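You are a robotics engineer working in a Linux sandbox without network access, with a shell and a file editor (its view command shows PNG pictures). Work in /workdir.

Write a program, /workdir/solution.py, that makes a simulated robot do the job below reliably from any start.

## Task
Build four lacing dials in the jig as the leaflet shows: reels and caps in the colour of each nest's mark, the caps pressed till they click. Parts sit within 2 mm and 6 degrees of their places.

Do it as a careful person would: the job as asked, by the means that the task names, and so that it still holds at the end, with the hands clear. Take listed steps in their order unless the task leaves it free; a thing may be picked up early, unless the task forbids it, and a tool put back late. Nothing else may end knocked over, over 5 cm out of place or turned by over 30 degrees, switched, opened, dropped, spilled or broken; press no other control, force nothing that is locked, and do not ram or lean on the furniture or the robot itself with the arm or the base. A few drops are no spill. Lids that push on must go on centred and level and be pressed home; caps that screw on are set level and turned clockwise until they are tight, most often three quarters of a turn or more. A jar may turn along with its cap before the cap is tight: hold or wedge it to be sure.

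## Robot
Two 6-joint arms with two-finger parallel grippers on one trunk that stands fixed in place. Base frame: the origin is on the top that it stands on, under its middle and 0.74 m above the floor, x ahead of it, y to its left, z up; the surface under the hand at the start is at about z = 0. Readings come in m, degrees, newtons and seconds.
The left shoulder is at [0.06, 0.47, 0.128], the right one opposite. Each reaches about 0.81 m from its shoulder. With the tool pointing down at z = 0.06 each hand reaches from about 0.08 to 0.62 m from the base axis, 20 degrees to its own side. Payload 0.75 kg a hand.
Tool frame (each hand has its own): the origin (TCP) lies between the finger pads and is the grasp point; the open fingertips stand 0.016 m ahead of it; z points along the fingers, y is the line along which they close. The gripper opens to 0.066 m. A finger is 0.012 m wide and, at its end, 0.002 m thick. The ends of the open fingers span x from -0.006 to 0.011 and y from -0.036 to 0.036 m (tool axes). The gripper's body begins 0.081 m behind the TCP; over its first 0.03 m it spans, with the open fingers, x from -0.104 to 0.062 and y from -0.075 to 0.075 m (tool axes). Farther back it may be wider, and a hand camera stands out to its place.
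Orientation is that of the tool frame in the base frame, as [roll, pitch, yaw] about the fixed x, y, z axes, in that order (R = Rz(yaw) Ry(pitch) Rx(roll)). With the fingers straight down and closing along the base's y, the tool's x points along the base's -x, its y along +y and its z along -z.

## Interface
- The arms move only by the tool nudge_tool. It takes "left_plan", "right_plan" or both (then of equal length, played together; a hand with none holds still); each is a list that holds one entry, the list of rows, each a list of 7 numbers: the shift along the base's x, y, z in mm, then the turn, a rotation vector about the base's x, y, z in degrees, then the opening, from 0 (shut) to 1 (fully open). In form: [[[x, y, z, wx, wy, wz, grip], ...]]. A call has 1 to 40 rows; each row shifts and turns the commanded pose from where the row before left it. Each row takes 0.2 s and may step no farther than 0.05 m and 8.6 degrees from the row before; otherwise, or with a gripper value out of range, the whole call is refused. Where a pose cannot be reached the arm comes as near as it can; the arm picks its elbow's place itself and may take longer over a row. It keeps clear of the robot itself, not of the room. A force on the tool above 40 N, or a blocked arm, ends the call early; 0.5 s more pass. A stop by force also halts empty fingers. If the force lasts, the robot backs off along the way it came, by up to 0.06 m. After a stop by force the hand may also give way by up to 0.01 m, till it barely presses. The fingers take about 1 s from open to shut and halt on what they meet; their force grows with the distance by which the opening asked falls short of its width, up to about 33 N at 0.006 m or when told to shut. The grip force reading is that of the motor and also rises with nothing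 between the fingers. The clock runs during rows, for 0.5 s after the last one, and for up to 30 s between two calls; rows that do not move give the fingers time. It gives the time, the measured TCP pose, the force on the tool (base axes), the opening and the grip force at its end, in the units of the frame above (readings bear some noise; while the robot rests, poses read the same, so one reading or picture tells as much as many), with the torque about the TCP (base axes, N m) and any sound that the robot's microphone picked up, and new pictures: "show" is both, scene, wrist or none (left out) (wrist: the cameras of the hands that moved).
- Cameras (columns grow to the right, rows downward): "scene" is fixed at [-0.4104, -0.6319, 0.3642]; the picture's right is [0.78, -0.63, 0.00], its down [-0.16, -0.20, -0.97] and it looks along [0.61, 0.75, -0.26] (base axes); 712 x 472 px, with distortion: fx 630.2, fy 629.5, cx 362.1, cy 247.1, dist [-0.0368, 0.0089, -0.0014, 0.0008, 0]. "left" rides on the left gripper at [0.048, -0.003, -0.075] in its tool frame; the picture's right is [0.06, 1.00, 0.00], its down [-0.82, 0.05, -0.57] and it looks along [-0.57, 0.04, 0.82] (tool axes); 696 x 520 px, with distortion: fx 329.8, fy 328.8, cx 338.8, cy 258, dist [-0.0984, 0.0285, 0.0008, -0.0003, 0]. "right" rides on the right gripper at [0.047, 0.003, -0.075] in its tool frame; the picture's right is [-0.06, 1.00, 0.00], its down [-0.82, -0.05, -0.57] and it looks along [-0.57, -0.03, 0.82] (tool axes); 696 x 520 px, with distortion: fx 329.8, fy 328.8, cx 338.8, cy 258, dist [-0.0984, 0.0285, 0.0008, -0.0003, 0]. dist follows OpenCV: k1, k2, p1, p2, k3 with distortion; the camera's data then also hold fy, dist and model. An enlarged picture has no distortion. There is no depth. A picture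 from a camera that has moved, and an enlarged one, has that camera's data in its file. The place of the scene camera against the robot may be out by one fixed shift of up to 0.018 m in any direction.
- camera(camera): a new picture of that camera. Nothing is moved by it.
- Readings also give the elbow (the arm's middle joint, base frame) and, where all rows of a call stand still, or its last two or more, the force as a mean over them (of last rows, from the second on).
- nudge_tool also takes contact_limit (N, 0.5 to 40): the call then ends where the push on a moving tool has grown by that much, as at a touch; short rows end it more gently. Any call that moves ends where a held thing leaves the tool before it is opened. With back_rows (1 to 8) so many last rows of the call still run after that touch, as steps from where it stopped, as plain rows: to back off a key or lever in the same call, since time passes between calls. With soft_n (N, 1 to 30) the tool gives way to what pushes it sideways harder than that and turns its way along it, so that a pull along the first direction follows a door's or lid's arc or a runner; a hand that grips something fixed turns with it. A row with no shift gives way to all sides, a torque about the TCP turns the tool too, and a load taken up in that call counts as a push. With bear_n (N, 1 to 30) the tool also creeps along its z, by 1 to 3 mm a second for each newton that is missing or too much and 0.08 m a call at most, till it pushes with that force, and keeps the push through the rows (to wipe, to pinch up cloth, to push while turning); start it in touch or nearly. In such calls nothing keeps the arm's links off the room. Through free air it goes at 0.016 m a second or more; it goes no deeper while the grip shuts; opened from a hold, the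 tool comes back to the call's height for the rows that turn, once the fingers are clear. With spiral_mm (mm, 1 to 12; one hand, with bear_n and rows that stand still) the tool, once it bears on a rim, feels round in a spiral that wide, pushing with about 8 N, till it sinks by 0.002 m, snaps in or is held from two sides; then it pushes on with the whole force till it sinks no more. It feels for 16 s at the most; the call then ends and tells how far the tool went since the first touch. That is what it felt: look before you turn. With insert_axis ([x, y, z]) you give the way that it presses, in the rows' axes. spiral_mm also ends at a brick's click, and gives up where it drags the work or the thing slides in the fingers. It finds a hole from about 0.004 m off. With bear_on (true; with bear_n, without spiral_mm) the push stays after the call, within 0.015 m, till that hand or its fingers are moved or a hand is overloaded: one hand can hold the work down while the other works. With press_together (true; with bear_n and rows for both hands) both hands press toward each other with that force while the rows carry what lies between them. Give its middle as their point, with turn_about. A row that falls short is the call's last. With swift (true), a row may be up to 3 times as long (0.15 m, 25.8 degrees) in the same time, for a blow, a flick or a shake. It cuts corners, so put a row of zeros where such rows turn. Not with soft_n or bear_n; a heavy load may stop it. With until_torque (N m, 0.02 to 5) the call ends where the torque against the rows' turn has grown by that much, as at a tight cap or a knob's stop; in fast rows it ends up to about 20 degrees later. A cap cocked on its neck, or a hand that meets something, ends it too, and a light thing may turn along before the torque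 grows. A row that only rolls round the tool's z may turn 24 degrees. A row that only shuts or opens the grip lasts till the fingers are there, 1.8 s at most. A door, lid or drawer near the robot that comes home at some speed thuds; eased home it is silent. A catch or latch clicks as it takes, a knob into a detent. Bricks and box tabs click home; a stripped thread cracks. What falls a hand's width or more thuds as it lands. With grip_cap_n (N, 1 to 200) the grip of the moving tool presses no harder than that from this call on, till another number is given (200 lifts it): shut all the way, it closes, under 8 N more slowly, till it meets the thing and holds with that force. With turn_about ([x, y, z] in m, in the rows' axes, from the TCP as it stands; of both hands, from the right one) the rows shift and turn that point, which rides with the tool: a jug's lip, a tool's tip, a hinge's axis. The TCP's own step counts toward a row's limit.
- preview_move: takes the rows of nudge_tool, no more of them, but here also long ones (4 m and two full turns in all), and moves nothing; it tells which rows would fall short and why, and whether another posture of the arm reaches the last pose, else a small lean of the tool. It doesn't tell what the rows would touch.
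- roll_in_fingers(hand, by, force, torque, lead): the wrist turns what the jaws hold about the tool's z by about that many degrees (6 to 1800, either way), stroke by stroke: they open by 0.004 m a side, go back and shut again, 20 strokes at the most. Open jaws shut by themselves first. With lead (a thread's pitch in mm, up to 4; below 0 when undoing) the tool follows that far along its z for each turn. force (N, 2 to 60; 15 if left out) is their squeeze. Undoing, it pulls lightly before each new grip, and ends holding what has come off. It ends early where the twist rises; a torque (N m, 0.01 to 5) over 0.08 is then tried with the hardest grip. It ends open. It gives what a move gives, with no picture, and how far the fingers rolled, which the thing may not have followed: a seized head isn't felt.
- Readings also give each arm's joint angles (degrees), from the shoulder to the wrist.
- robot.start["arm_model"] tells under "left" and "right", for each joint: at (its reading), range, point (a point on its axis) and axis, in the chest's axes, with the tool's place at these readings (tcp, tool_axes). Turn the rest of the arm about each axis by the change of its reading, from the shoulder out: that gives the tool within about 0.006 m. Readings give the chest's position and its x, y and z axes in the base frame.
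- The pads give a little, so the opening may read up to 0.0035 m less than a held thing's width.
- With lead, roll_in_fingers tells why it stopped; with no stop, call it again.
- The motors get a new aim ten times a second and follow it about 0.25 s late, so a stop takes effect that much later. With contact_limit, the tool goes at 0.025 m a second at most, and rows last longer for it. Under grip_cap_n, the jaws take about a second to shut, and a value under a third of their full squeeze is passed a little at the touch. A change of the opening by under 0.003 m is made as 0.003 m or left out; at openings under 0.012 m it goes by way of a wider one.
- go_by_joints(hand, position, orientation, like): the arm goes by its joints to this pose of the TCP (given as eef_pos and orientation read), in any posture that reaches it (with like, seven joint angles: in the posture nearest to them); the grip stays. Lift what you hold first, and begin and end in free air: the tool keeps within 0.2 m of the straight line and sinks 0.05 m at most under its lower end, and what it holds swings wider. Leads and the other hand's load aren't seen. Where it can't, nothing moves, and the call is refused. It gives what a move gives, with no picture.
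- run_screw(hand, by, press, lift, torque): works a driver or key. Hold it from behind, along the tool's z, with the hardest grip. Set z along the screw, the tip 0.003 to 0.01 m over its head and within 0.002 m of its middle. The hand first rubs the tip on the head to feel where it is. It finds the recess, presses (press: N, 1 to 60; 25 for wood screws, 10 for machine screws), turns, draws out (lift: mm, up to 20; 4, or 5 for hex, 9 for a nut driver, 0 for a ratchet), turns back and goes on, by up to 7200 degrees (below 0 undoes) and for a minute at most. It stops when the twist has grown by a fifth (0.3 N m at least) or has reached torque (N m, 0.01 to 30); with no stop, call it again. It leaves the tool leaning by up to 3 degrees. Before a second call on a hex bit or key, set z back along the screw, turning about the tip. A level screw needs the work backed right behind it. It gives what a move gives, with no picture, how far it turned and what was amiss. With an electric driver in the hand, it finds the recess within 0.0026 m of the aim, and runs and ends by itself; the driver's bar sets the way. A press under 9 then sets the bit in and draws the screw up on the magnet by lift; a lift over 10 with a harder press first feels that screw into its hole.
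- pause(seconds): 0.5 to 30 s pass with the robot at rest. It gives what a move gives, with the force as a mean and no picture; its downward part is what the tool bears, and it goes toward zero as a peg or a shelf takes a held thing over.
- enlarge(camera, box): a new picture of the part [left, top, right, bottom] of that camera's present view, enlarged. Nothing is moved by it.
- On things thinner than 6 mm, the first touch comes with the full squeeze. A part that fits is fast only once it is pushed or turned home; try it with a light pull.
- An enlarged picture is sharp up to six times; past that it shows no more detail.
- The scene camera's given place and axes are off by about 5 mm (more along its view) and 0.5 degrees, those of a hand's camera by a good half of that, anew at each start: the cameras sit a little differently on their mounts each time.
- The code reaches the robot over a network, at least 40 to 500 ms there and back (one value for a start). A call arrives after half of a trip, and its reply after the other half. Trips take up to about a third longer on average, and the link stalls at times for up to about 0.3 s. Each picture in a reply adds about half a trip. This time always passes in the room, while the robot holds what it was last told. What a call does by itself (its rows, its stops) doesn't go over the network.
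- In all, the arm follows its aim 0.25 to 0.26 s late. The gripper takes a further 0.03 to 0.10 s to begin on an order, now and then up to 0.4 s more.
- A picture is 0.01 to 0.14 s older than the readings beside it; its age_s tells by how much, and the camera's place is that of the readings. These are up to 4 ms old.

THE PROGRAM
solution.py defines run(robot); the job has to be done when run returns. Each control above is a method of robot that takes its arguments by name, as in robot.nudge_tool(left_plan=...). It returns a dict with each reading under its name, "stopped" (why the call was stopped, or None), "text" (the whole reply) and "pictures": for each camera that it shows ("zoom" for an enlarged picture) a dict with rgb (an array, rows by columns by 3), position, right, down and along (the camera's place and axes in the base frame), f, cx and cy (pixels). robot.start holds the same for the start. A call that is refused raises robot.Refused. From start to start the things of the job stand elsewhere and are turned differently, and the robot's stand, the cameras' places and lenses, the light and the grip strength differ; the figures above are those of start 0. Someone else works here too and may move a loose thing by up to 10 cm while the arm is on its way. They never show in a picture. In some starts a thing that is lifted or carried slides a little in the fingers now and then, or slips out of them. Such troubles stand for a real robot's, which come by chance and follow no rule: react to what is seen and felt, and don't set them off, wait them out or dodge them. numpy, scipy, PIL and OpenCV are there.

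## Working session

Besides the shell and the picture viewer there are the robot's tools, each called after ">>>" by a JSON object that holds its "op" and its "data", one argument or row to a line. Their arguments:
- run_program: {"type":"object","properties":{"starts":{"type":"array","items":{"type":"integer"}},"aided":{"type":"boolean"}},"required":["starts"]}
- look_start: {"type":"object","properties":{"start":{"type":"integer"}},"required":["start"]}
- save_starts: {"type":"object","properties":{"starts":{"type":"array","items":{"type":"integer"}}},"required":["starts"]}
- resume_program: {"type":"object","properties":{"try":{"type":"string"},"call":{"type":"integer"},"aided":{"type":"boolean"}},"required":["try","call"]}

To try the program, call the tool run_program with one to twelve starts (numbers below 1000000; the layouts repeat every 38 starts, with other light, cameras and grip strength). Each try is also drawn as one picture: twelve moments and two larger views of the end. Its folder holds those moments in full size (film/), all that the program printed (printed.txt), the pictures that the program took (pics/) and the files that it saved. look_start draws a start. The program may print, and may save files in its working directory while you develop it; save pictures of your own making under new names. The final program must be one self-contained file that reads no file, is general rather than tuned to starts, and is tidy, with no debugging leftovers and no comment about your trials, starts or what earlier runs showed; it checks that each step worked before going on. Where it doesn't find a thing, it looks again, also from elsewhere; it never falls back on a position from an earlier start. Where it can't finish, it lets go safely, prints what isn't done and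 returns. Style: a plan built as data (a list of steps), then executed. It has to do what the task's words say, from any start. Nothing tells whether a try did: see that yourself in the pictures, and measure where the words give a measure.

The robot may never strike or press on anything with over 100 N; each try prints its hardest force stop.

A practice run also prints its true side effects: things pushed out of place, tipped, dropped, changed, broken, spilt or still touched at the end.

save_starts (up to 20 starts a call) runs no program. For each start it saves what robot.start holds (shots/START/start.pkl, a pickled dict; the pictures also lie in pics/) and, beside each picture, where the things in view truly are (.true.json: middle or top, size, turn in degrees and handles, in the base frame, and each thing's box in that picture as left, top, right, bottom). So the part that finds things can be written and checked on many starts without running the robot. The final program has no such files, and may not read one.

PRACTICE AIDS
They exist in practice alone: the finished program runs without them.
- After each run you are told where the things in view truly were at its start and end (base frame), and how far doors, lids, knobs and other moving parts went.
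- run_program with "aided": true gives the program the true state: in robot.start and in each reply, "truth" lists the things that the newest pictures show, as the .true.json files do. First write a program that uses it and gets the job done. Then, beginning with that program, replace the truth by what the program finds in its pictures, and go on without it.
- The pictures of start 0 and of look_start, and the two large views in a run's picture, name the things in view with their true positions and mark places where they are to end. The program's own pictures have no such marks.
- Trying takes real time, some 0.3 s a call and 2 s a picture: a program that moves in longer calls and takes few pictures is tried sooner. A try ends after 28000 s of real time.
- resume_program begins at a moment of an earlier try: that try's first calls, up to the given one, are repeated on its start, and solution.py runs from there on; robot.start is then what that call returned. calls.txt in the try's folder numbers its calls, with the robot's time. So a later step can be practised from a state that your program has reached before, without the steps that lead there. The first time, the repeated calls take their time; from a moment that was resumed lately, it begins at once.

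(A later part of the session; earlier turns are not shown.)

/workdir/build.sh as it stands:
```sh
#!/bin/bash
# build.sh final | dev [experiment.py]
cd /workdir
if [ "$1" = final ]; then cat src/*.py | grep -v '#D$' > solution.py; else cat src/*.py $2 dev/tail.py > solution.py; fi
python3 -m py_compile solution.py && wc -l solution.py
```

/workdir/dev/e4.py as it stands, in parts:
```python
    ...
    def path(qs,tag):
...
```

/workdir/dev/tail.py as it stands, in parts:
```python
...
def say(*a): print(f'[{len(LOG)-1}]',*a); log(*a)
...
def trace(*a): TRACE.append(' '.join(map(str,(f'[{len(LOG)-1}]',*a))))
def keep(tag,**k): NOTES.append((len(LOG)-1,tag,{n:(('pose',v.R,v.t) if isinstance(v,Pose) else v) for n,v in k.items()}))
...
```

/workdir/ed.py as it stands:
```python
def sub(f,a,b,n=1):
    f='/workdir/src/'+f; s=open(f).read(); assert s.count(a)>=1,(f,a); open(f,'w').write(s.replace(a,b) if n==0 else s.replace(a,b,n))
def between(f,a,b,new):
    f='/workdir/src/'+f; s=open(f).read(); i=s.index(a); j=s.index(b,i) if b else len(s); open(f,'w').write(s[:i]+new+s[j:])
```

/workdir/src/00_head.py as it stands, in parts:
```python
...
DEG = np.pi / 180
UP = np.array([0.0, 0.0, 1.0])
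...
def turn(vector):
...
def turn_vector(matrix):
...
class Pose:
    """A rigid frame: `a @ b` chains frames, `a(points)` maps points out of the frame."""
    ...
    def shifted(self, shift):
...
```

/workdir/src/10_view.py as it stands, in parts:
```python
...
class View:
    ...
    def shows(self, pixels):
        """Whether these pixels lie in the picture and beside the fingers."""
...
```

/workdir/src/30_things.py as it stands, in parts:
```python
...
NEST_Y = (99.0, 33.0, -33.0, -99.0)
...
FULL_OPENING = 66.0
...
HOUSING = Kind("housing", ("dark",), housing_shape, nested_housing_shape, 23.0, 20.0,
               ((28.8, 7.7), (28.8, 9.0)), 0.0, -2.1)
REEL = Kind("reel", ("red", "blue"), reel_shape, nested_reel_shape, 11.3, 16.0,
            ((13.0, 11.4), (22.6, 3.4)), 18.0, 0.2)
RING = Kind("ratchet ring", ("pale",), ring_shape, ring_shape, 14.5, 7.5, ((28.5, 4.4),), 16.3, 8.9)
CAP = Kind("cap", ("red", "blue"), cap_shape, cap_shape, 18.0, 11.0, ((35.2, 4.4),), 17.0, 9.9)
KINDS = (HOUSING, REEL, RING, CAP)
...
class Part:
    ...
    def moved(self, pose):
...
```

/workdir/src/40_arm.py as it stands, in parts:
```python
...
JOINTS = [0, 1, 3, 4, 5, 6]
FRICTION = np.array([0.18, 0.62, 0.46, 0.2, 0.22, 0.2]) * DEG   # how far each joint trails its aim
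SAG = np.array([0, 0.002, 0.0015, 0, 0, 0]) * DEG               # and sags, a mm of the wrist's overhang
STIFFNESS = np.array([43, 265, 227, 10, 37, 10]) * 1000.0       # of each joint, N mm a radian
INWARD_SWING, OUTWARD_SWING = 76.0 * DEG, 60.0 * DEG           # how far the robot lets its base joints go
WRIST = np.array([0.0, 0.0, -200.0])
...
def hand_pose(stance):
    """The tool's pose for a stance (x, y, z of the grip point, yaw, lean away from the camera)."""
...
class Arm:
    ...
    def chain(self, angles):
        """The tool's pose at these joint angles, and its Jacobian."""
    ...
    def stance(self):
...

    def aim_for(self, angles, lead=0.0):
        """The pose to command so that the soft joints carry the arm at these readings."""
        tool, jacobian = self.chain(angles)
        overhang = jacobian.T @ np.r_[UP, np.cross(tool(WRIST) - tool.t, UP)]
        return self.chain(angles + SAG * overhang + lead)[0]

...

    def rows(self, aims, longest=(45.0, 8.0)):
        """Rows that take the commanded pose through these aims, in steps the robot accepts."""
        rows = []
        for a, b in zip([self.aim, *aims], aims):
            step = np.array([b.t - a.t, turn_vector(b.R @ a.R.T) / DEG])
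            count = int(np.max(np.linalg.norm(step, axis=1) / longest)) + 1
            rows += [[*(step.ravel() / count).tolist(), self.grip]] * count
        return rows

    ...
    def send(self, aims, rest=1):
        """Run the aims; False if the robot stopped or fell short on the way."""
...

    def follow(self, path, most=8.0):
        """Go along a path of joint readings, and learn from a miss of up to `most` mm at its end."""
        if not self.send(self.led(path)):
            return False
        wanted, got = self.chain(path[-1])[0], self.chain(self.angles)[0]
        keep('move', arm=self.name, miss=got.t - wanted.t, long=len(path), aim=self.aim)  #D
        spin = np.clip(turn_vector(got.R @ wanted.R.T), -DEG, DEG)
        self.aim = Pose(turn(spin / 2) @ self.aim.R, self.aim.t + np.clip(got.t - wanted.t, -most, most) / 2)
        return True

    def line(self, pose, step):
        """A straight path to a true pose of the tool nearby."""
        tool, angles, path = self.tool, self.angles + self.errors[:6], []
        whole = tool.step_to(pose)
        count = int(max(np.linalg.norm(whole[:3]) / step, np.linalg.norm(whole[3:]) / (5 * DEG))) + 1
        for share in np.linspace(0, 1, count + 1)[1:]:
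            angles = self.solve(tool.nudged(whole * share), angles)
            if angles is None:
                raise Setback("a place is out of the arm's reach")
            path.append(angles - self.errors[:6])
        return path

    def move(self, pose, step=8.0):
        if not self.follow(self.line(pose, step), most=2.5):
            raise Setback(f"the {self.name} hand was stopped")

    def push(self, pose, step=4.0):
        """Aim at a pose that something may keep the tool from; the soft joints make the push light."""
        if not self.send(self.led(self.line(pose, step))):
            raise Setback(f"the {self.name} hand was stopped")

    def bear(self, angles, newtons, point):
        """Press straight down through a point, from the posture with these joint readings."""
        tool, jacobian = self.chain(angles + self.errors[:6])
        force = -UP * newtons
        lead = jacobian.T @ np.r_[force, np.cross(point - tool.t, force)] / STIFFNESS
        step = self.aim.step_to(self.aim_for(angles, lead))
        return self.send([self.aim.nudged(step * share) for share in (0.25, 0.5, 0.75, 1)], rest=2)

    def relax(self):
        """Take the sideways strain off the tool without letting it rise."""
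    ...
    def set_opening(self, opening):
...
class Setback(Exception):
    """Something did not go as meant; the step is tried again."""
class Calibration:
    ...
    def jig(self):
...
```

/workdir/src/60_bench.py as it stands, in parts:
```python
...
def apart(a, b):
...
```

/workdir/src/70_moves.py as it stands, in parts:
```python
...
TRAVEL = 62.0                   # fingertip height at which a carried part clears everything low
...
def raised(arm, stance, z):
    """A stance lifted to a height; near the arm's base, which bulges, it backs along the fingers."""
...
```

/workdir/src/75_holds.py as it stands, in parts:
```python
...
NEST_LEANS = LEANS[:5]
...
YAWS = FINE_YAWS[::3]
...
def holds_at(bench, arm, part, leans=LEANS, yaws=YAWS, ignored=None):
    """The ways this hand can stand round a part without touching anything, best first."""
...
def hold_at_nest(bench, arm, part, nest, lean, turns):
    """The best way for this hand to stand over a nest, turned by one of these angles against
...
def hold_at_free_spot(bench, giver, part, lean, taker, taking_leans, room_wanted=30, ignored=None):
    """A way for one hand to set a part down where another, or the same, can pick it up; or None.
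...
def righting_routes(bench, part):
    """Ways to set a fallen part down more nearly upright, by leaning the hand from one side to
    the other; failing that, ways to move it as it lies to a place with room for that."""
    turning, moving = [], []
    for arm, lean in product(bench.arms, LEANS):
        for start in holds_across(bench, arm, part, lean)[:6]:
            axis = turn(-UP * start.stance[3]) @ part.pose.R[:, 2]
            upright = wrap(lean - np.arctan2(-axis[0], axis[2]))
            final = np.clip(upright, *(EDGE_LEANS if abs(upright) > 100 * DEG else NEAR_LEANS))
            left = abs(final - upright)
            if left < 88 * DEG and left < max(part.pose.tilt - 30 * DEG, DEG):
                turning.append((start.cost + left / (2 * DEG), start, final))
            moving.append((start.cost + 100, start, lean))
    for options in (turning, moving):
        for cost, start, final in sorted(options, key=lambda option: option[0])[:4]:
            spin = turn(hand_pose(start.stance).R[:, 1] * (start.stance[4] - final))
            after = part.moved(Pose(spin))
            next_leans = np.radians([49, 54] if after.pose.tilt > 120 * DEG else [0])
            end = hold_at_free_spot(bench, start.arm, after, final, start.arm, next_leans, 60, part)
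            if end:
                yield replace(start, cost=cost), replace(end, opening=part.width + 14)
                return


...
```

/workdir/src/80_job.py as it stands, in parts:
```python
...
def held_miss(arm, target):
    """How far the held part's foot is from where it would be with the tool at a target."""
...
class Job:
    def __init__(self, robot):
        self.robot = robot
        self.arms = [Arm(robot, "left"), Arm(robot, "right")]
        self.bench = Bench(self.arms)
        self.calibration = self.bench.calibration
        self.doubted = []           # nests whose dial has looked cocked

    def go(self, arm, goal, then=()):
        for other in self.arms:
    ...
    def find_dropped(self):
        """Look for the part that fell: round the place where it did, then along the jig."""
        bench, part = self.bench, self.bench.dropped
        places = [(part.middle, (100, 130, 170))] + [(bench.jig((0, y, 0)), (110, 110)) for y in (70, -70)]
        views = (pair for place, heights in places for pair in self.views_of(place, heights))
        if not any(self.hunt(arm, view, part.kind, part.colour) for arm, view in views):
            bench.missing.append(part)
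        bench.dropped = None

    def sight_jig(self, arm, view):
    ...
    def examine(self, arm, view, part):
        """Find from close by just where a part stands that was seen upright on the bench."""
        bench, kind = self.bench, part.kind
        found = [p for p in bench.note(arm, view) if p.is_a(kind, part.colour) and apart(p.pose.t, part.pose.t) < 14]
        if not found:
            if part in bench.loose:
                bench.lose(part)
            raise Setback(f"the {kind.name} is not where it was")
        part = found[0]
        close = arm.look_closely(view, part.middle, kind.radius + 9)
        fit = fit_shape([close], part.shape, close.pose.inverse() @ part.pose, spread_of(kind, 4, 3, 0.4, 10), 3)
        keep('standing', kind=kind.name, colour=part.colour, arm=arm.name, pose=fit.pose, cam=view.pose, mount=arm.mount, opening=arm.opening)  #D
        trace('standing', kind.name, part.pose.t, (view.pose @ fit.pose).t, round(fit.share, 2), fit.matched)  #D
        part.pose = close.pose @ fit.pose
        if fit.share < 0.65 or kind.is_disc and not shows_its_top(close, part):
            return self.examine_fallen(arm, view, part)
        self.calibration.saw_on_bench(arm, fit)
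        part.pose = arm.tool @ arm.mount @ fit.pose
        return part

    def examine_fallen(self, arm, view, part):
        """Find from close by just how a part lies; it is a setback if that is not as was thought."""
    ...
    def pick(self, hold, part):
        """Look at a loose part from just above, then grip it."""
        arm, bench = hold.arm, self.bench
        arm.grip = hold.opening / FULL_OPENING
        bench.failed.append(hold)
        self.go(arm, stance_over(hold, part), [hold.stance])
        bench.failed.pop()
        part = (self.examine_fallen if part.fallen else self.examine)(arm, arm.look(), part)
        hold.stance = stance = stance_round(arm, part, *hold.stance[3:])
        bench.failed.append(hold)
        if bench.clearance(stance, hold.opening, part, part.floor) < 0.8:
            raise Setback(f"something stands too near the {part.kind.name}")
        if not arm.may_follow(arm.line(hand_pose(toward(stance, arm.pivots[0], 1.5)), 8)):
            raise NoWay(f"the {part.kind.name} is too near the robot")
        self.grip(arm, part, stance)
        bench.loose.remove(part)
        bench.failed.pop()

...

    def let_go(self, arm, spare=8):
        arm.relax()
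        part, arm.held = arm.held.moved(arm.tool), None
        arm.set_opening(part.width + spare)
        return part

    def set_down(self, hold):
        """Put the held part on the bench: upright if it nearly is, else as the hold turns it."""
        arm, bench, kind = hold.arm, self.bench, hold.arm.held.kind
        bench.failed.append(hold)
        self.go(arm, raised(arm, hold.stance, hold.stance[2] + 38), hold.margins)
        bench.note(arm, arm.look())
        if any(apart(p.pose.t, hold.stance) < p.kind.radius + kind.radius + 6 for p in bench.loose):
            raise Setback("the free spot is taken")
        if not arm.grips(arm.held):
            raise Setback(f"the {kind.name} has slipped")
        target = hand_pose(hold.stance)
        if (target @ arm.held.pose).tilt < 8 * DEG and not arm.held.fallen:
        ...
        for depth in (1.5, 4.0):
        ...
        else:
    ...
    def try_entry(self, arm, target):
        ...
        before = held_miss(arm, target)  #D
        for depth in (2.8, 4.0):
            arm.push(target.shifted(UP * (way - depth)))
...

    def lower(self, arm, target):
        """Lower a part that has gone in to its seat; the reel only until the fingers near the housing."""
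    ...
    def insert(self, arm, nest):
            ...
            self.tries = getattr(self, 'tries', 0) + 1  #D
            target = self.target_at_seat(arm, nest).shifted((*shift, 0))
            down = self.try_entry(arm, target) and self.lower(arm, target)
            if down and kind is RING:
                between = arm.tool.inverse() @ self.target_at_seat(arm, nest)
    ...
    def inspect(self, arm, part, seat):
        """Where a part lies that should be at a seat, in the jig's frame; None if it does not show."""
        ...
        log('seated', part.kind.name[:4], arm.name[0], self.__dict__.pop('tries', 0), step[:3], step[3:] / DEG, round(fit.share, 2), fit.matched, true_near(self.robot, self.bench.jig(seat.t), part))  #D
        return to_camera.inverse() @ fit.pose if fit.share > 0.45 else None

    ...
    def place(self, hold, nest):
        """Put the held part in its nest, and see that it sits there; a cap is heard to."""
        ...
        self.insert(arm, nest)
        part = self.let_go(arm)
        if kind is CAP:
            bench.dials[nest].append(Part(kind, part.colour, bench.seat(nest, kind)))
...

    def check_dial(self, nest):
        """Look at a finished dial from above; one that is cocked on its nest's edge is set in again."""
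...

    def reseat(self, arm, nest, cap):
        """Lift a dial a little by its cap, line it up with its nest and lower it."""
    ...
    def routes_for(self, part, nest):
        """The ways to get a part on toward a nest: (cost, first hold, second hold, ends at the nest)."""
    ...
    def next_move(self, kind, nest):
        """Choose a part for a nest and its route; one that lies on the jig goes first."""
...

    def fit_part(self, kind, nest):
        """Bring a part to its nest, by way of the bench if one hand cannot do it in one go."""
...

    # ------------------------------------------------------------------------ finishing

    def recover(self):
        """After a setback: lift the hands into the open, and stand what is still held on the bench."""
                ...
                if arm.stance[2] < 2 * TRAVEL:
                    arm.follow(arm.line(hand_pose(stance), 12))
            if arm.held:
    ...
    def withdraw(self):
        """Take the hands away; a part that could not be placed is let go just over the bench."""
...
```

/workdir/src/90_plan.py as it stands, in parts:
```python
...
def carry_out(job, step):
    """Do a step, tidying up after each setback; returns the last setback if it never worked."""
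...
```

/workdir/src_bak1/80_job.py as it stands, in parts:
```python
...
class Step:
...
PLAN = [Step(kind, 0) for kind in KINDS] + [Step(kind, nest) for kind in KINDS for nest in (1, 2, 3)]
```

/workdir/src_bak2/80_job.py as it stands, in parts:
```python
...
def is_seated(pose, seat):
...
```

```bash
cd /workdir && cat > /tmp/e.py <<'E'
from ed import *
A='40_arm.py'; J='80_job.py'
between(A,'FRICTION = ','STIFFNESS','''FRICTION = np.array([0.15, 0.05, 0.38, 0.15, 0.15, 0.15]) * DEG     # how far each joint trails its aim
DRAG = np.array([0, 0.00144, 0, 0, 0, 0]) * DEG                     # and more, a mm of the wrist's overhang
SAG = np.array([0, 0.002, 0.0015, 0, 0, 0]) * DEG                   # how far it sags, a mm of overhang
''')
between(A,'    def aim_for','    def rows','''    def aim_for(self, angles, ways=0.0, lead=0.0):
        """The pose to command so that the soft joints, going these ways, come to these readings."""
        tool, jacobian = self.chain(angles)
        overhang = jacobian.T @ np.r_[UP, np.cross(tool(WRIST) - tool.t, UP)]
        return self.chain(angles + SAG * overhang + (FRICTION + DRAG * np.abs(overhang)) * ways + lead)[0]

    def led(self, path):
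        """Aims that lead a path of joint readings by what the joints will trail."""
        ways = np.clip(np.diff([self.angles, *path], axis=0) / (0.1 * DEG), -1, 1)
        return [self.aim_for(angles, way) for angles, way in zip(path, ways)]

''')
between(A,'    def follow','    def line','''    def follow(self, path, most=8.0, gain=0.5):
        """Go along a path of joint readings, and learn from a miss of up to `most` mm at its end."""
        if not self.send(self.led(path)):
            return False
        wanted, got = self.chain(path[-1])[0], self.chain(self.angles)[0]
        keep('move', arm=self.name, miss=got.t - wanted.t, long=len(path), aim=self.aim)  #D
        spin = np.clip(turn_vector(got.R @ wanted.R.T), -DEG, DEG)
        shift = np.clip(got.t - wanted.t, -most, most)
        self.aim = Pose(turn(spin * gain) @ self.aim.R, self.aim.t + shift * gain)
        return True

''')
sub(A,'most=2.5):','most=2.5, gain=0.3):')
sub(A,'self.aim_for(angles, lead))','self.aim_for(angles, lead=lead))')
sub(A,'''    def push(self''','''    def draw_to(self, stance):
        """Go straight to a stance nearby, or as near to it as the arm comes."""
        try:
            self.follow(self.line(hand_pose(stance), 12))
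        except Setback:
            self.send([self.aim.shifted(stance[:3] - self.stance[:3])])

    def push(self''')
sub(J,'arm.follow(arm.line(hand_pose(stance), 12))','arm.draw_to(stance)')
# entry
between(J,'        for depth in (2.8, 4.0):','    def lower','''        for depth in (2.8, 4.0, 5.5):
            arm.push(target.shifted(UP * (way - depth)))
            trace('  try', kind.name, before - UP * way, held_miss(arm, target) - UP * way)  #D
            sunk = way - held_miss(arm, target)[2]
            if sunk > (1.3 if kind is HOUSING else 2.0):
                return True
            if sunk < depth - 3.3 and depth > 3:
                break
        return False

''')
# release
between(J,'    def let_go','    def set_down','''    def let_go(self, arm, spare=8, resting=True):
        if resting:
            arm.relax()
        part, arm.held = arm.held.moved(arm.tool), None
        arm.set_opening(part.width + spare)
        return part

''')
sub(J,'''        part = self.let_go(arm)
        if kind is CAP:''','''        part = self.let_go(arm, 6.5, resting=False) if kind is REEL else self.let_go(arm)
        if kind is CAP:''')
sub(J,'fit.share > 0.45 else','fit.share > 0.55 else')
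sub(J,'''                bench.dropped = None
                bench.failed.pop()''','''                bench.dropped = self.disturbed = None
                bench.failed.pop()''')
sub(J,'''.shifted((*shift, 0))
''','''.shifted((*shift, 0))
            self.disturbed = nest
''')
sub(J,'''looked cocked
''','''looked cocked
        self.disturbed = None       # the nest at which a part was tried and did not come to sit
''')
between(J,'    def check_dial','    def reseat','''    def look_at_dial(self, nest):
        """Take a hand over a nest; returns it, and the pose of the dial's top part if that shows."""
        bench, top = self.bench, self.bench.dials[nest][-1]
        holds = [hold_at_nest(bench, arm, top, nest, lean, YAWS[::2])
                 for arm, lean in product(self.arms, NEST_LEANS)]
        hold = min(filter(None, holds), key=lambda hold: hold.cost + apart(hold.arm.stance, hold.stance) / 50)
        bench.failed.append(hold)
        hold.arm.grip = (2 * CAP.radius + 11) / FULL_OPENING
        self.go(hold.arm, raised(hold.arm, hold.stance, TRAVEL + 6), hold.margins)
        pose = self.inspect(hold.arm, top, top.pose)
        if pose and is_seated(top.kind, pose, top.pose):
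            bench.failed.pop()
        return hold.arm, pose

    def review(self, nest):
        """After a setback at a nest, see that the part fitted there before has not come out."""
        if any(self.look_at_dial(nest)[1] for _ in range(3)):
            self.disturbed = None
        else:
            self.bench.dropped = self.bench.dials[nest].pop().moved(self.bench.jig)

    def check_dial(self, nest):
        """Look at a finished dial from above; one that is cocked on its nest's edge is set in again."""
        cap = self.bench.dials[nest][-1]
        arm, pose = self.look_at_dial(nest)
        if pose and is_seated(CAP, pose, cap.pose):
            return
        if pose and nest in self.doubted:
            self.reseat(arm, nest, Part(CAP, cap.colour, self.bench.jig @ pose))
        self.doubted.append(nest)
        raise Setback("the dial does not sit in its place")

''')
between(J,'    def fit_part','    # ------------------------------------------------------------------------ finishing','''    def bring(self, kind, nest):
        """Take a part to its nest, or to a place on the bench from which it can go there."""
        part, start, end, direct = self.next_move(kind, nest)
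        try:
            self.pick(start, part)
        except NoWay:
            self.bench.barred.append(self.bench.failed.pop())
            return
        if direct:
            self.place(end, nest)
        else:
            self.set_down(end)

    def fit_part(self, kind, nest):
        """Work on a nest until its dial has this part, and all that belong under it."""
        bench, dial = self.bench, self.bench.dials[nest]
        for _ in range(40):
            covered = any(apart(part.middle, bench.jig((0, NEST_Y[nest], 0))) < 35 for part in bench.loose)
            if bench.dropped:
                self.find_dropped()
            elif len(dial) > KINDS.index(kind):
                return
            elif dial and self.disturbed == nest and not covered:
                self.review(nest)
            else:
                self.bring(KINDS[len(dial)], nest)
        raise Setback(f"the {kind.name} did not get within reach of its nest")

''')
# examine
between(J,'        if not found:\n','        part = found[0]','''        if part not in bench.loose and not found:
            raise Setback(f"the {kind.name} is not where it was")
        if not found:
            return self.examine_fallen(arm, view, part)
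''')
sub(J,'''        bench.failed.pop()
        part = (self.examine_fallen''','''        part = (self.examine_fallen''')
sub(J,'''*hold.stance[3:])
        bench.failed.append(hold)
''','''*hold.stance[3:])
''')
sub('75_holds.py','''            left = abs(final - upright)
            if left < 88 * DEG and left <''','''            if part.kind is CAP and 66 * DEG < abs(final - upright) < 89 * DEG:     # it would rock over
                final = upright + np.sign(final - upright) * 89 * DEG
            left = abs(final - upright)
            if left < 90 * DEG and left <''')
E
PYTHONPATH=. python3 /tmp/e.py && cat > dev/x12.py <<'E'

# practice only: turn parts upside down, then right them
def experiment(robot):
    job=Job(robot); b=job.bench; rng=np.random.default_rng()
    for step in PLAN[:4]: carry_out(job,step)
    for n in range(5):
        kind=CAP if n!=2 else RING
        def flip(job):
            for part in rng.permutation([p for p in b.loose if p.kind is kind]):
                for arm in job.arms:
                    for start in holds_at(b,arm,part,np.radians([-42]))[:1]:
                        final=59*DEG; spin=turn(hand_pose(start.stance).R[:,1]*(start.stance[4]-final))
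                        end=hold_at_free_spot(b,arm,part.moved(Pose(spin)),final,arm,[0],60,part)
                        if end:
                            job.pick(start,part); job.set_down(end); return
        if carry_out(job,Step('flip',flip)): continue
        say('FLIPPED',kind.name); job.recover()
        def right(job):
            for _ in range(8):
                if b.dropped: job.find_dropped()
                part=next((p for p in b.loose if p.fallen),None)
                if part is None: return
                for cost,start,end,_ in job.routes_for(part,0):
                    say('right',part.kind.name,round(part.pose.tilt/DEG),np.int32(start.stance[3:]/DEG),np.int32(end.stance[3:]/DEG))
                    job.pick(start,part); job.set_down(end); break
                else: say('no route'); b.loose.remove(part)
        say('RESULT',carry_out(job,Step('right',right)))
    job.withdraw()
E
./build.sh dev dev/x12.py
```

```text
2286 solution.py
```

>>> {"op": "run_program", "data": {
  "starts": [0,1,16],
  "aided": true
}}

```text
start 0: the program ran to its end; ended at 584 s after 377 calls; force stops 0; side effects: none; picture: runs/037_start0/film.png
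truly, at the start (base frame, m): dial housing middle [0.405, 0.167, 0.01], turned -81.0 degrees; blue lace reel middle [0.387, 0.446, 0.008], turned 22.0 degrees; ratchet ring middle [0.36, -0.138, 0.004], turned 161.0 degrees; blue lace reel middle [0.242, 0.338, 0.008], turned 83.0 degrees; ratchet ring middle [0.147, 0.14, 0.004], turned 70.0 degrees; dial housing middle [0.213, 0.188, 0.01], turned 22.0 degrees; red lace reel middle [0.14, 0.042, 0.008], turned -151.0 degrees; ratchet ring middle [0.127, -0.021, 0.004], turned 5.0 degrees; red lace reel middle [0.137, 0.282, 0.008], turned 83.0 degrees; ratchet ring middle [0.133, -0.235, 0.004], turned -106.0 degrees; blue dial cap middle [0.297, -0.149, 0.006], turned 57.0 degrees; blue dial cap middle [0.224, -0.151, 0.006], turned -80.0 degrees; red dial cap middle [0.401, -0.01, 0.006], turned -154.0 degrees; red dial cap middle [0.134, -0.336, 0.006], turned 139.0 degrees; leaflet middle [0.564, 0.158, 0.133], turned -89.0 degrees
truly, at the end (base frame, m): dial housing middle [0.405, 0.167, 0.01], turned -81.0 degrees; blue lace reel middle [0.387, 0.446, 0.008], turned 22.0 degrees; ratchet ring middle [0.36, -0.138, 0.004], turned 161.0 degrees; blue lace reel middle [0.242, 0.338, 0.008], turned 83.0 degrees; ratchet ring middle [0.403, 0.287, 0.004], turned -60.0 degrees; dial housing middle [0.213, 0.188, 0.01], turned 22.0 degrees; red lace reel middle [0.14, 0.042, 0.008], turned -151.0 degrees; ratchet ring middle [0.127, -0.021, 0.004], turned 5.0 degrees; red lace reel middle [0.137, 0.282, 0.008], turned 83.0 degrees; ratchet ring middle [0.133, -0.235, 0.004], turned -106.0 degrees; blue dial cap middle [0.297, -0.149, 0.006], turned 57.0 degrees; blue dial cap middle [0.43, -0.212, 0.006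], turned -84.0 degrees; red dial cap middle [0.325, 0.29, 0.006], turned -170.0 degrees; red dial cap middle [0.254, -0.241, 0.006], turned 40.0 degrees; leaflet middle [0.564, 0.158, 0.133], turned -89.0 degrees
[91] FLIPPED cap
[97] right cap 178 [ 22 -33] [ 14  56]
[117] right cap 91 [ 14 -40] [ 14  50]
[137] RESULT None
[153] FLIPPED cap
[159] right cap 178 [ 14 -33] [ 105   56]
[184] right cap 89 [104 -40] [  0  48]
[205] RESULT None
[225] FLIPPED ratchet ring
[231] right ratchet ring 91 [-166  -40] [-15  50]
[252] RESULT None
[269] FLIPPED cap
[275] right cap 175 [-21 -33] [-60  54]
[300] right cap 86 [-49   0] [  0  50]
[322] RESULT None
[340] FLIPPED cap
[355] right cap 84 [-64 -33] [ 90  50]
[375] RESULT None
[377] calls 378 pics 99 cpu 66 t [584.4]

start 1: the program ran to its end; ended at 620 s after 376 calls; force stops 0; side effects: none; picture: runs/037_start1/film.png
truly, at the start (base frame, m): dial housing middle [0.161, 0.24, 0.01], turned 86.0 degrees; blue lace reel middle [0.132, 0.316, 0.008], turned -79.0 degrees; ratchet ring middle [0.207, -0.142, 0.004], turned 131.0 degrees; dial housing middle [0.141, 0.004, 0.01], turned 1.0 degrees; blue lace reel middle [0.17, 0.092, 0.008], turned 81.0 degrees; dial housing middle [0.364, 0.303, 0.01], turned -26.0 degrees; red lace reel middle [0.433, 0.193, 0.008], turned 124.0 degrees; ratchet ring middle [0.535, -0.262, 0.004], turned -92.0 degrees; dial housing middle [0.241, 0.101, 0.01], turned -38.0 degrees; red lace reel middle [0.504, 0.43, 0.008], turned -40.0 degrees; ratchet ring middle [0.327, -0.349, 0.004], turned -60.0 degrees; blue dial cap middle [0.257, -0.287, 0.006], turned 109.0 degrees; blue dial cap middle [0.08, -0.043, 0.006], turned -117.0 degrees; red dial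 cap middle [0.507, -0.152, 0.006], turned -2.0 degrees; red dial cap middle [0.232, -0.069, 0.006], turned -144.0 degrees; leaflet middle [0.591, 0.111, 0.133], turned -98.0 degrees
truly, at the end (base frame, m): dial housing middle [0.161, 0.24, 0.01], turned 86.0 degrees; blue lace reel middle [0.132, 0.316, 0.008], turned -79.0 degrees; ratchet ring middle [0.207, -0.142, 0.004], turned 131.0 degrees; dial housing middle [0.141, 0.004, 0.01], turned 1.0 degrees; blue lace reel middle [0.17, 0.092, 0.008], turned 81.0 degrees; ratchet ring middle [0.185, -0.383, 0.004], turned -48.0 degrees; dial housing middle [0.364, 0.303, 0.01], turned -26.0 degrees; red lace reel middle [0.433, 0.193, 0.008], turned 124.0 degrees; ratchet ring middle [0.535, -0.262, 0.004], turned -92.0 degrees; dial housing middle [0.241, 0.101, 0.01], turned -38.0 degrees; red lace reel middle [0.504, 0.43, 0.008], turned -40.0 degrees; ratchet ring middle [0.206, -0.226, 0.004], turned -149.0 degrees; blue dial cap middle [0.296, -0.185, 0.006], turned -129.0 degrees; blue dial cap middle [0.398, -0.185, 0.006], turned -23.0 degrees; red dial cap middle [0.507, -0.152, 0.006], turned -2.0 degrees; red dial cap middle [0.225, 0.173, 0.006], turned -49.0 degrees
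[90] FLIPPED cap
[96] right cap 178 [-17 -33] [  0  56]
[117] right cap 86 [-166    0] [-30 -36]
[138] RESULT None
[156] FLIPPED cap
[162] right cap 178 [ 22 -33] [ 15  56]
[182] right cap 89 [  2 -40] [ 14  49]
[202] RESULT None
[218] FLIPPED ratchet ring
[224] right ratchet ring 91 [182 -40] [ 105   50]
[244] RESULT None
[260] FLIPPED cap
[266] right cap 178 [ 22 -33] [ 14  56]
[287] right cap 85 [ 25 -33] [ 29  50]
[307] RESULT None
[326] FLIPPED cap
[332] right cap 178 [-19 -33] [ 14  56]
[354] right cap 92 [  1 -40] [ 14  50]
[374] RESULT None
[376] calls 377 pics 95 cpu 61 t [619.8]

start 16: the program ran to its end; ended at 730 s after 411 calls; force stops 0; side effects: none; picture: runs/037_start16/film.png
truly, at the start (base frame, m): dial housing middle [0.434, 0.35, 0.01], turned -149.0 degrees; blue lace reel middle [0.289, 0.359, 0.008], turned -74.0 degrees; ratchet ring middle [0.398, -0.07, 0.004], turned -85.0 degrees; dial housing middle [0.312, 0.539, 0.01], turned 93.0 degrees; blue lace reel middle [0.227, 0.369, 0.008], turned -90.0 degrees; ratchet ring middle [0.365, -0.307, 0.004], turned 146.0 degrees; dial housing middle [0.335, 0.282, 0.01], turned 38.0 degrees; red lace reel middle [0.373, 0.403, 0.008], turned -103.0 degrees; ratchet ring middle [0.239, -0.145, 0.004], turned 101.0 degrees; dial housing middle [0.388, 0.472, 0.01], turned -109.0 degrees; red lace reel middle [0.175, 0.095, 0.008], turned 137.0 degrees; ratchet ring middle [0.392, 0.067, 0.004], turned -174.0 degrees; blue dial cap middle [0.323, -0.098, 0.006], turned 40.0 degrees; blue dial cap middle [0.29, -0.298, 0.006], turned 15.0 degrees; red dial cap middle [0.229, 0.136, 0.006], turned 76.0 degrees; red dial cap middle [0.376, -0.191, 0.006], turned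 64.0 degrees
truly, at the end (base frame, m): dial housing middle [0.434, 0.35, 0.01], turned -149.0 degrees; blue lace reel middle [0.289, 0.359, 0.008], turned -74.0 degrees; ratchet ring middle [0.441, 0.189, 0.004], turned -135.0 degrees; dial housing middle [0.312, 0.539, 0.01], turned 93.0 degrees; blue lace reel middle [0.227, 0.369, 0.008], turned -90.0 degrees; ratchet ring middle [0.365, -0.307, 0.004], turned 146.0 degrees; dial housing middle [0.335, 0.282, 0.01], turned 38.0 degrees; red lace reel middle [0.373, 0.403, 0.008], turned -103.0 degrees; ratchet ring middle [0.239, -0.145, 0.004], turned 101.0 degrees; dial housing middle [0.388, 0.472, 0.01], turned -109.0 degrees; red lace reel middle [0.175, 0.095, 0.008], turned 137.0 degrees; ratchet ring middle [0.392, 0.067, 0.004], turned -174.0 degrees; blue dial cap middle [0.16, 0.201, 0.006], turned 176.0 degrees; blue dial cap middle [0.29, -0.298, 0.006], turned 15.0 degrees; red dial cap middle [0.229, 0.136, 0.006], turned 76.0 degrees; red dial cap middle [0.304, -0.2, 0.006], turned 112.0 degrees
[90] FLIPPED cap
[96] right cap 175 [-40 -33] [-105   55]
[116] right cap 82 [ 86  42] [ 30 -36]
[138] RESULT None
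[160] FLIPPED cap
[166] right cap 179 [-138  -33] [-105   58]
[187] right cap 82 [-93 -33] [-120   48]
[208] RESULT None
[224] FLIPPED ratchet ring
[255] right ratchet ring 91 [ 62 -33] [-59  50]
[275] RESULT None
[293] FLIPPED cap
[299] right cap 178 [-28 -33] [ 15  57]
[319] right cap 85 [ 26   0] [ 29  50]
[340] RESULT None
[359] FLIPPED cap
[365] right cap 178 [-95 -33] [-105   57]
[389] right cap 90 [-92 -40] [-119   49]
[409] RESULT None
[411] calls 412 pics 110 cpu 94 t [729.6]
```

```bash
cd /workdir && ./build.sh dev
```

```text
2258 solution.py
```

>>> {"op": "run_program", "data": {
  "starts": [0,1,16,17,18,19,20,22],
  "aided": true
}}

```text
start 0: the program ran to its end; ended at 670 s after 519 calls; force stops 0; side effects: none; picture: runs/038_start0/film.png
truly, at the start (base frame, m): dial housing middle [0.405, 0.167, 0.01], turned -81.0 degrees; blue lace reel middle [0.387, 0.446, 0.008], turned 22.0 degrees; ratchet ring middle [0.36, -0.138, 0.004], turned 161.0 degrees; blue lace reel middle [0.242, 0.338, 0.008], turned 83.0 degrees; ratchet ring middle [0.147, 0.14, 0.004], turned 70.0 degrees; dial housing middle [0.213, 0.188, 0.01], turned 22.0 degrees; red lace reel middle [0.14, 0.042, 0.008], turned -151.0 degrees; ratchet ring middle [0.127, -0.021, 0.004], turned 5.0 degrees; red lace reel middle [0.137, 0.282, 0.008], turned 83.0 degrees; ratchet ring middle [0.133, -0.235, 0.004], turned -106.0 degrees; blue dial cap middle [0.297, -0.149, 0.006], turned 57.0 degrees; blue dial cap middle [0.224, -0.151, 0.006], turned -80.0 degrees; red dial cap middle [0.401, -0.01, 0.006], turned -154.0 degrees; red dial cap middle [0.134, -0.336, 0.006], turned 139.0 degrees; leaflet middle [0.564, 0.158, 0.133], turned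 -89.0 degrees
truly, at the end (base frame, m): dial housing middle [0.278, -0.049, 0.023], turned 88.0 degrees; dial housing middle [0.277, 0.084, 0.023], turned -90.0 degrees; dial housing middle [0.277, 0.018, 0.023], turned 90.0 degrees; dial housing middle [0.277, 0.148, 0.023], turned -89.0 degrees; blue dial cap middle [0.277, 0.148, 0.031], turned 62.0 degrees; blue dial cap middle [0.277, 0.084, 0.031], turned -79.0 degrees; red dial cap middle [0.277, 0.018, 0.031], turned 161.0 degrees; red dial cap middle [0.278, -0.049, 0.031], turned 79.0 degrees; leaflet middle [0.564, 0.158, 0.133], turned -89.0 degrees
Four dials are built and their caps have snapped home.
[519] calls 520 pics 136 cpu 58 t [669.9]

start 1: the program ran to its end; ended at 852 s after 581 calls; force stops 0; side effects: none; picture: runs/038_start1/film.png
truly, at the start (base frame, m): dial housing middle [0.161, 0.24, 0.01], turned 86.0 degrees; blue lace reel middle [0.132, 0.316, 0.008], turned -79.0 degrees; ratchet ring middle [0.207, -0.142, 0.004], turned 131.0 degrees; dial housing middle [0.141, 0.004, 0.01], turned 1.0 degrees; blue lace reel middle [0.17, 0.092, 0.008], turned 81.0 degrees; dial housing middle [0.364, 0.303, 0.01], turned -26.0 degrees; red lace reel middle [0.433, 0.193, 0.008], turned 124.0 degrees; ratchet ring middle [0.535, -0.262, 0.004], turned -92.0 degrees; dial housing middle [0.241, 0.101, 0.01], turned -38.0 degrees; red lace reel middle [0.504, 0.43, 0.008], turned -40.0 degrees; ratchet ring middle [0.327, -0.349, 0.004], turned -60.0 degrees; blue dial cap middle [0.257, -0.287, 0.006], turned 109.0 degrees; blue dial cap middle [0.08, -0.043, 0.006], turned -117.0 degrees; red dial cap middle [0.507, -0.152, 0.006], turned -2.0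 degrees; red dial cap middle [0.232, -0.069, 0.006], turned -144.0 degrees; leaflet middle [0.591, 0.111, 0.133], turned -98.0 degrees
truly, at the end (base frame, m): dial housing middle [0.328, 0.084, 0.023], turned 87.0 degrees; dial housing middle [0.327, -0.049, 0.023], turned -86.0 degrees; dial housing middle [0.327, 0.149, 0.023], turned -91.0 degrees; dial housing middle [0.327, 0.018, 0.023], turned 90.0 degrees; blue dial cap middle [0.327, 0.149, 0.031], turned 116.0 degrees; blue dial cap middle [0.328, 0.084, 0.031], turned 166.0 degrees; red dial cap middle [0.327, -0.049, 0.031], turned 73.0 degrees; red dial cap middle [0.327, 0.018, 0.031], turned -175.0 degrees
[135] the left hand was stopped
[389] the ratchet ring sits askew in the fingers
Four dials are built and their caps have snapped home.
[581] calls 582 pics 150 cpu 80 t [851.7]

start 16: the program ran to its end; ended at 743 s after 524 calls; force stops 0; side effects: none; picture: runs/038_start16/film.png
truly, at the start (base frame, m): dial housing middle [0.434, 0.35, 0.01], turned -149.0 degrees; blue lace reel middle [0.289, 0.359, 0.008], turned -74.0 degrees; ratchet ring middle [0.398, -0.07, 0.004], turned -85.0 degrees; dial housing middle [0.312, 0.539, 0.01], turned 93.0 degrees; blue lace reel middle [0.227, 0.369, 0.008], turned -90.0 degrees; ratchet ring middle [0.365, -0.307, 0.004], turned 146.0 degrees; dial housing middle [0.335, 0.282, 0.01], turned 38.0 degrees; red lace reel middle [0.373, 0.403, 0.008], turned -103.0 degrees; ratchet ring middle [0.239, -0.145, 0.004], turned 101.0 degrees; dial housing middle [0.388, 0.472, 0.01], turned -109.0 degrees; red lace reel middle [0.175, 0.095, 0.008], turned 137.0 degrees; ratchet ring middle [0.392, 0.067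, 0.004], turned -174.0 degrees; blue dial cap middle [0.323, -0.098, 0.006], turned 40.0 degrees; blue dial cap middle [0.29, -0.298, 0.006], turned 15.0 degrees; red dial cap middle [0.229, 0.136, 0.006], turned 76.0 degrees; red dial cap middle [0.376, -0.191, 0.006], turned 64.0 degrees
truly, at the end (base frame, m): dial housing middle [0.327, 0.002, 0.023], turned 90.0 degrees; dial housing middle [0.327, 0.198, 0.023], turned 91.0 degrees; dial housing middle [0.327, 0.066, 0.023], turned 91.0 degrees; dial housing middle [0.327, 0.132, 0.023], turned -90.0 degrees; blue dial cap middle [0.327, 0.198, 0.031], turned 101.0 degrees; blue dial cap middle [0.327, 0.132, 0.031], turned 58.0 degrees; red dial cap middle [0.327, 0.066, 0.031], turned 106.0 degrees; red dial cap middle [0.327, 0.002, 0.031], turned 49.0 degrees; leaflet middle [0.602, 0.179, 0.133], turned -83.0 degrees
Four dials are built and their caps have snapped home.
[524] calls 525 pics 136 cpu 48 t [743.3]

start 17: the program ran to its end; ended at 836 s after 502 calls; force stops 0; side effects: none; picture: runs/038_start17/film.png
truly, at the start (base frame, m): dial housing middle [0.136, 0.221, 0.01], turned 10.0 degrees; blue lace reel middle [0.189, 0.187, 0.008], turned -126.0 degrees; ratchet ring middle [0.422, -0.167, 0.004], turned 30.0 degrees; dial housing middle [0.287, 0.182, 0.01], turned 88.0 degrees; blue lace reel middle [0.23, 0.081, 0.008], turned 69.0 degrees; ratchet ring middle [0.214, -0.049, 0.004], turned -159.0 degrees; dial housing middle [0.413, 0.233, 0.01], turned -81.0 degrees; red lace reel middle [0.393, 0.483, 0.008], turned 78.0 degrees; ratchet ring middle [0.393, -0.038, 0.004], turned 94.0 degrees; dial housing middle [0.233, 0.351, 0.01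], turned 13.0 degrees; red lace reel middle [0.454, 0.28, 0.008], turned -178.0 degrees; ratchet ring middle [0.338, -0.372, 0.004], turned -147.0 degrees; blue dial cap middle [0.236, -0.496, 0.006], turned 8.0 degrees; blue dial cap middle [0.28, -0.276, 0.006], turned 156.0 degrees; red dial cap middle [0.195, 0.023, 0.006], turned 126.0 degrees; red dial cap middle [0.341, -0.236, 0.006], turned -79.0 degrees
truly, at the end (base frame, m): dial housing middle [0.327, -0.098, 0.023], turned 89.0 degrees; dial housing middle [0.327, -0.032, 0.023], turned 90.0 degrees; dial housing middle [0.328, 0.034, 0.023], turned -90.0 degrees; dial housing middle [0.327, 0.099, 0.023], turned 89.0 degrees; blue dial cap middle [0.328, 0.034, 0.031], turned -37.0 degrees; blue dial cap middle [0.327, 0.099, 0.031], turned -159.0 degrees; red dial cap middle [0.327, -0.032, 0.031], turned 125.0 degrees; red dial cap middle [0.327, -0.098, 0.031], turned -95.0 degrees
Four dials are built and their caps have snapped home.
[502] calls 503 pics 132 cpu 88 t [835.9]

start 18: the program ran to its end; ended at 800 s after 520 calls; force stops 0; side effects: none; picture: runs/038_start18/film.png
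truly, at the start (base frame, m): dial housing middle [0.521, 0.333, 0.01], turned 126.0 degrees; blue lace reel middle [0.203, 0.35, 0.008], turned -147.0 degrees; ratchet ring middle [0.265, 0.116, 0.004], turned 166.0 degrees; dial housing middle [0.163, 0.188, 0.01], turned 155.0 degrees; blue lace reel middle [0.202, 0.535, 0.008], turned -24.0 degrees; ratchet ring middle [0.229, 0.026, 0.004], turned 29.0 degrees; dial housing middle [0.229, 0.424, 0.01], turned -166.0 degrees; ratchet ring middle [0.317, -0.137, 0.004], turned -156.0 degrees; dial housing middle [0.429, 0.156, 0.01], turned 70.0 degrees; red lace reel middle [0.368, 0.34, 0.008], turned 85.0 degrees; ratchet ring middle [0.344, -0.321, 0.004], turned -101.0 degrees; blue dial cap middle [0.368, -0.249, 0.006], turned -123.0 degrees; blue dial cap middle [0.396, -0.152, 0.006], turned -15.0 degrees; red dial cap middle [0.404, 0.008, 0.006], turned 126.0 degrees; red dial cap middle [0.191, -0.343, 0.006], turned -130.0 degrees; leaflet middle [0.596, -0.012, 0.133], turned -82.0 degrees
truly, at the end (base frame, m): dial housing middle [0.327, 0.199, 0.023], turned 91.0 degrees; dial housing middle [0.327, 0.133, 0.023], turned -89.0 degrees; dial housing middle [0.327, 0.067, 0.023], turned -89.0 degrees; dial housing middle [0.327, 0.002, 0.023], turned -90.0 degrees; blue dial cap middle [0.327, 0.133, 0.031], turned -127.0 degrees; blue dial cap middle [0.327, 0.199, 0.031], turned 11.0 degrees; red dial cap middle [0.327, 0.067, 0.031], turned 172.0 degrees; red dial cap middle [0.327, 0.002, 0.031], turned -160.0 degrees
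Four dials are built and their caps have snapped home.
[520] calls 521 pics 138 cpu 68 t [800.0]

start 19: the program ran to its end; ended at 901 s after 587 calls; force stops 0; side effects: none; picture: runs/038_start19/film.png
truly, at the start (base frame, m): dial housing middle [0.359, 0.274, 0.01], turned -143.0 degrees; blue lace reel middle [0.236, 0.268, 0.008], turned -153.0 degrees; ratchet ring middle [0.433, -0.456, 0.004], turned -137.0 degrees; dial housing middle [0.321, 0.179, 0.01], turned 132.0 degrees; blue lace reel middle [0.259, -0.052, 0.008], turned 27.0 degrees; ratchet ring middle [0.161, -0.319, 0.004], turned 77.0 degrees; dial housing middle [0.457, 0.228, 0.01], turned 111.0 degrees; red lace reel middle [0.319, 0.356, 0.008], turned 8.0 degrees; ratchet ring middle [0.261, -0.49, 0.004], turned -33.0 degrees; dial housing middle [0.084, 0.259, 0.01], turned -12.0 degrees; red lace reel middle [0.209, 0.474, 0.008], turned 123.0 degrees; ratchet ring middle [0.281, -0.385, 0.004], turned -160.0 degrees; blue dial cap middle [0.277, -0.309, 0.006], turned -64.0 degrees; blue dial cap middle [0.164, -0.171, 0.006], turned -131.0 degrees; red dial cap middle [0.43, -0.364, 0.006], turned -65.0 degrees; red dial cap middle [0.391, -0.09, 0.006], turned 74.0 degrees
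truly, at the end (base frame, m): dial housing middle [0.328, 0.098, 0.023], turned -89.0 degrees; dial housing middle [0.327, -0.098, 0.023], turned 90.0 degrees; dial housing middle [0.327, 0.034, 0.023], turned 89.0 degrees; dial housing middle [0.327, -0.032, 0.023], turned 89.0 degrees; blue dial cap middle [0.327, 0.034, 0.031], turned -79.0 degrees; blue dial cap middle [0.328, 0.098, 0.031], turned -121.0 degrees; red dial cap middle [0.327, -0.098, 0.031], turned -66.0 degrees; red dial cap middle [0.327, -0.032, 0.031], turned 59.0 degrees
[147] the ratchet ring sits askew in the fingers
[179] the ratchet ring sits askew in the fingers
[369] the reel is not where it was
Four dials are built and their caps have snapped home.
[587] calls 588 pics 156 cpu 74 t [901.0]

start 20: the program ran to its end; ended at 809 s after 547 calls; force stops 0; side effects: none; picture: runs/038_start20/film.png
truly, at the start (base frame, m): dial housing middle [0.433, 0.035, 0.01], turned 14.0 degrees; ratchet ring middle [0.219, 0.07, 0.004], turned 31.0 degrees; dial housing middle [0.387, 0.342, 0.01], turned 141.0 degrees; blue lace reel middle [0.27, 0.229, 0.008], turned -35.0 degrees; ratchet ring middle [0.229, -0.208, 0.004], turned 44.0 degrees; dial housing middle [0.288, 0.476, 0.01], turned -58.0 degrees; red lace reel middle [0.43, 0.532, 0.008], turned 83.0 degrees; ratchet ring middle [0.212, -0.345, 0.004], turned -39.0 degrees; dial housing middle [0.373, 0.434, 0.01], turned 16.0 degrees; red lace reel middle [0.103, 0.251, 0.008], turned 7.0 degrees; ratchet ring middle [0.391, -0.315, 0.004], turned -147.0 degrees; blue dial cap middle [0.105, 0.0, 0.006], turned -149.0 degrees; blue dial cap middle [0.527, -0.14, 0.006], turned -17.0 degrees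; red dial cap middle [0.169, -0.25, 0.006], turned 174.0 degrees; red dial cap middle [0.316, -0.07, 0.006], turned 138.0 degrees; leaflet middle [0.617, 0.193, 0.133], turned -80.0 degrees
truly, at the end (base frame, m): dial housing middle [0.327, 0.002, 0.023], turned 90.0 degrees; dial housing middle [0.327, 0.066, 0.023], turned 90.0 degrees; dial housing middle [0.327, 0.199, 0.023], turned -91.0 degrees; dial housing middle [0.327, 0.132, 0.023], turned 91.0 degrees; blue dial cap middle [0.327, 0.199, 0.031], turned -148.0 degrees; blue dial cap middle [0.327, 0.132, 0.031], turned 99.0 degrees; red dial cap middle [0.327, 0.002, 0.031], turned 143.0 degrees; red dial cap middle [0.327, 0.066, 0.031], turned -133.0 degrees; leaflet middle [0.617, 0.193, 0.133], turned -80.0 degrees
[75] the housing is not where it was
Four dials are built and their caps have snapped home.
[547] calls 548 pics 143 cpu 72 t [809.2]

start 22: the program ran to its end; ended at 713 s after 517 calls; force stops 0; side effects: none; picture: runs/038_start22/film.png
truly, at the start (base frame, m): dial housing middle [0.565, 0.262, 0.01], turned 53.0 degrees; blue lace reel middle [0.332, 0.173, 0.008], turned -170.0 degrees; ratchet ring middle [0.461, -0.558, 0.004], turned 87.0 degrees; dial housing middle [0.113, 0.319, 0.01], turned -159.0 degrees; blue lace reel middle [0.3, 0.08, 0.008], turned -138.0 degrees; ratchet ring middle [0.452, -0.463, 0.004], turned -24.0 degrees; dial housing middle [0.422, -0.11, 0.01], turned 78.0 degrees; red lace reel middle [0.357, 0.084, 0.008], turned 103.0 degrees; ratchet ring middle [0.249, 0.033, 0.004], turned -99.0 degrees; dial housing middle [0.213, 0.116, 0.01], turned 140.0 degrees; red lace reel middle [0.381, 0.128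, 0.008], turned -134.0 degrees; ratchet ring middle [0.41, -0.199, 0.004], turned 116.0 degrees; blue dial cap middle [0.26, -0.598, 0.006], turned 34.0 degrees; blue dial cap middle [0.208, -0.2, 0.006], turned 75.0 degrees; red dial cap middle [0.411, -0.375, 0.006], turned 129.0 degrees; red dial cap middle [0.138, -0.178, 0.006], turned -62.0 degrees
truly, at the end (base frame, m): dial housing middle [0.328, 0.0, 0.023], turned 87.0 degrees; dial housing middle [0.327, -0.198, 0.023], turned -91.0 degrees; blue lace reel middle [0.328, -0.066, 0.024], turned 160.0 degrees; dial housing middle [0.327, -0.066, 0.023], turned -90.0 degrees; red lace reel middle [0.327, -0.199, 0.024], turned 42.0 degrees; dial housing middle [0.328, -0.132, 0.023], turned 89.0 degrees; red lace reel middle [0.327, -0.133, 0.024], turned -166.0 degrees; blue dial cap middle [0.327, -0.066, 0.031], turned 47.0 degrees; blue dial cap middle [0.328, 0.0, 0.031], turned 45.0 degrees; red dial cap middle [0.328, -0.132, 0.031], turned 128.0 degrees; red dial cap middle [0.327, -0.198, 0.031], turned -107.0 degrees
Four dials are built and their caps have snapped home.
[517] calls 518 pics 137 cpu 56 t [713.1]
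```

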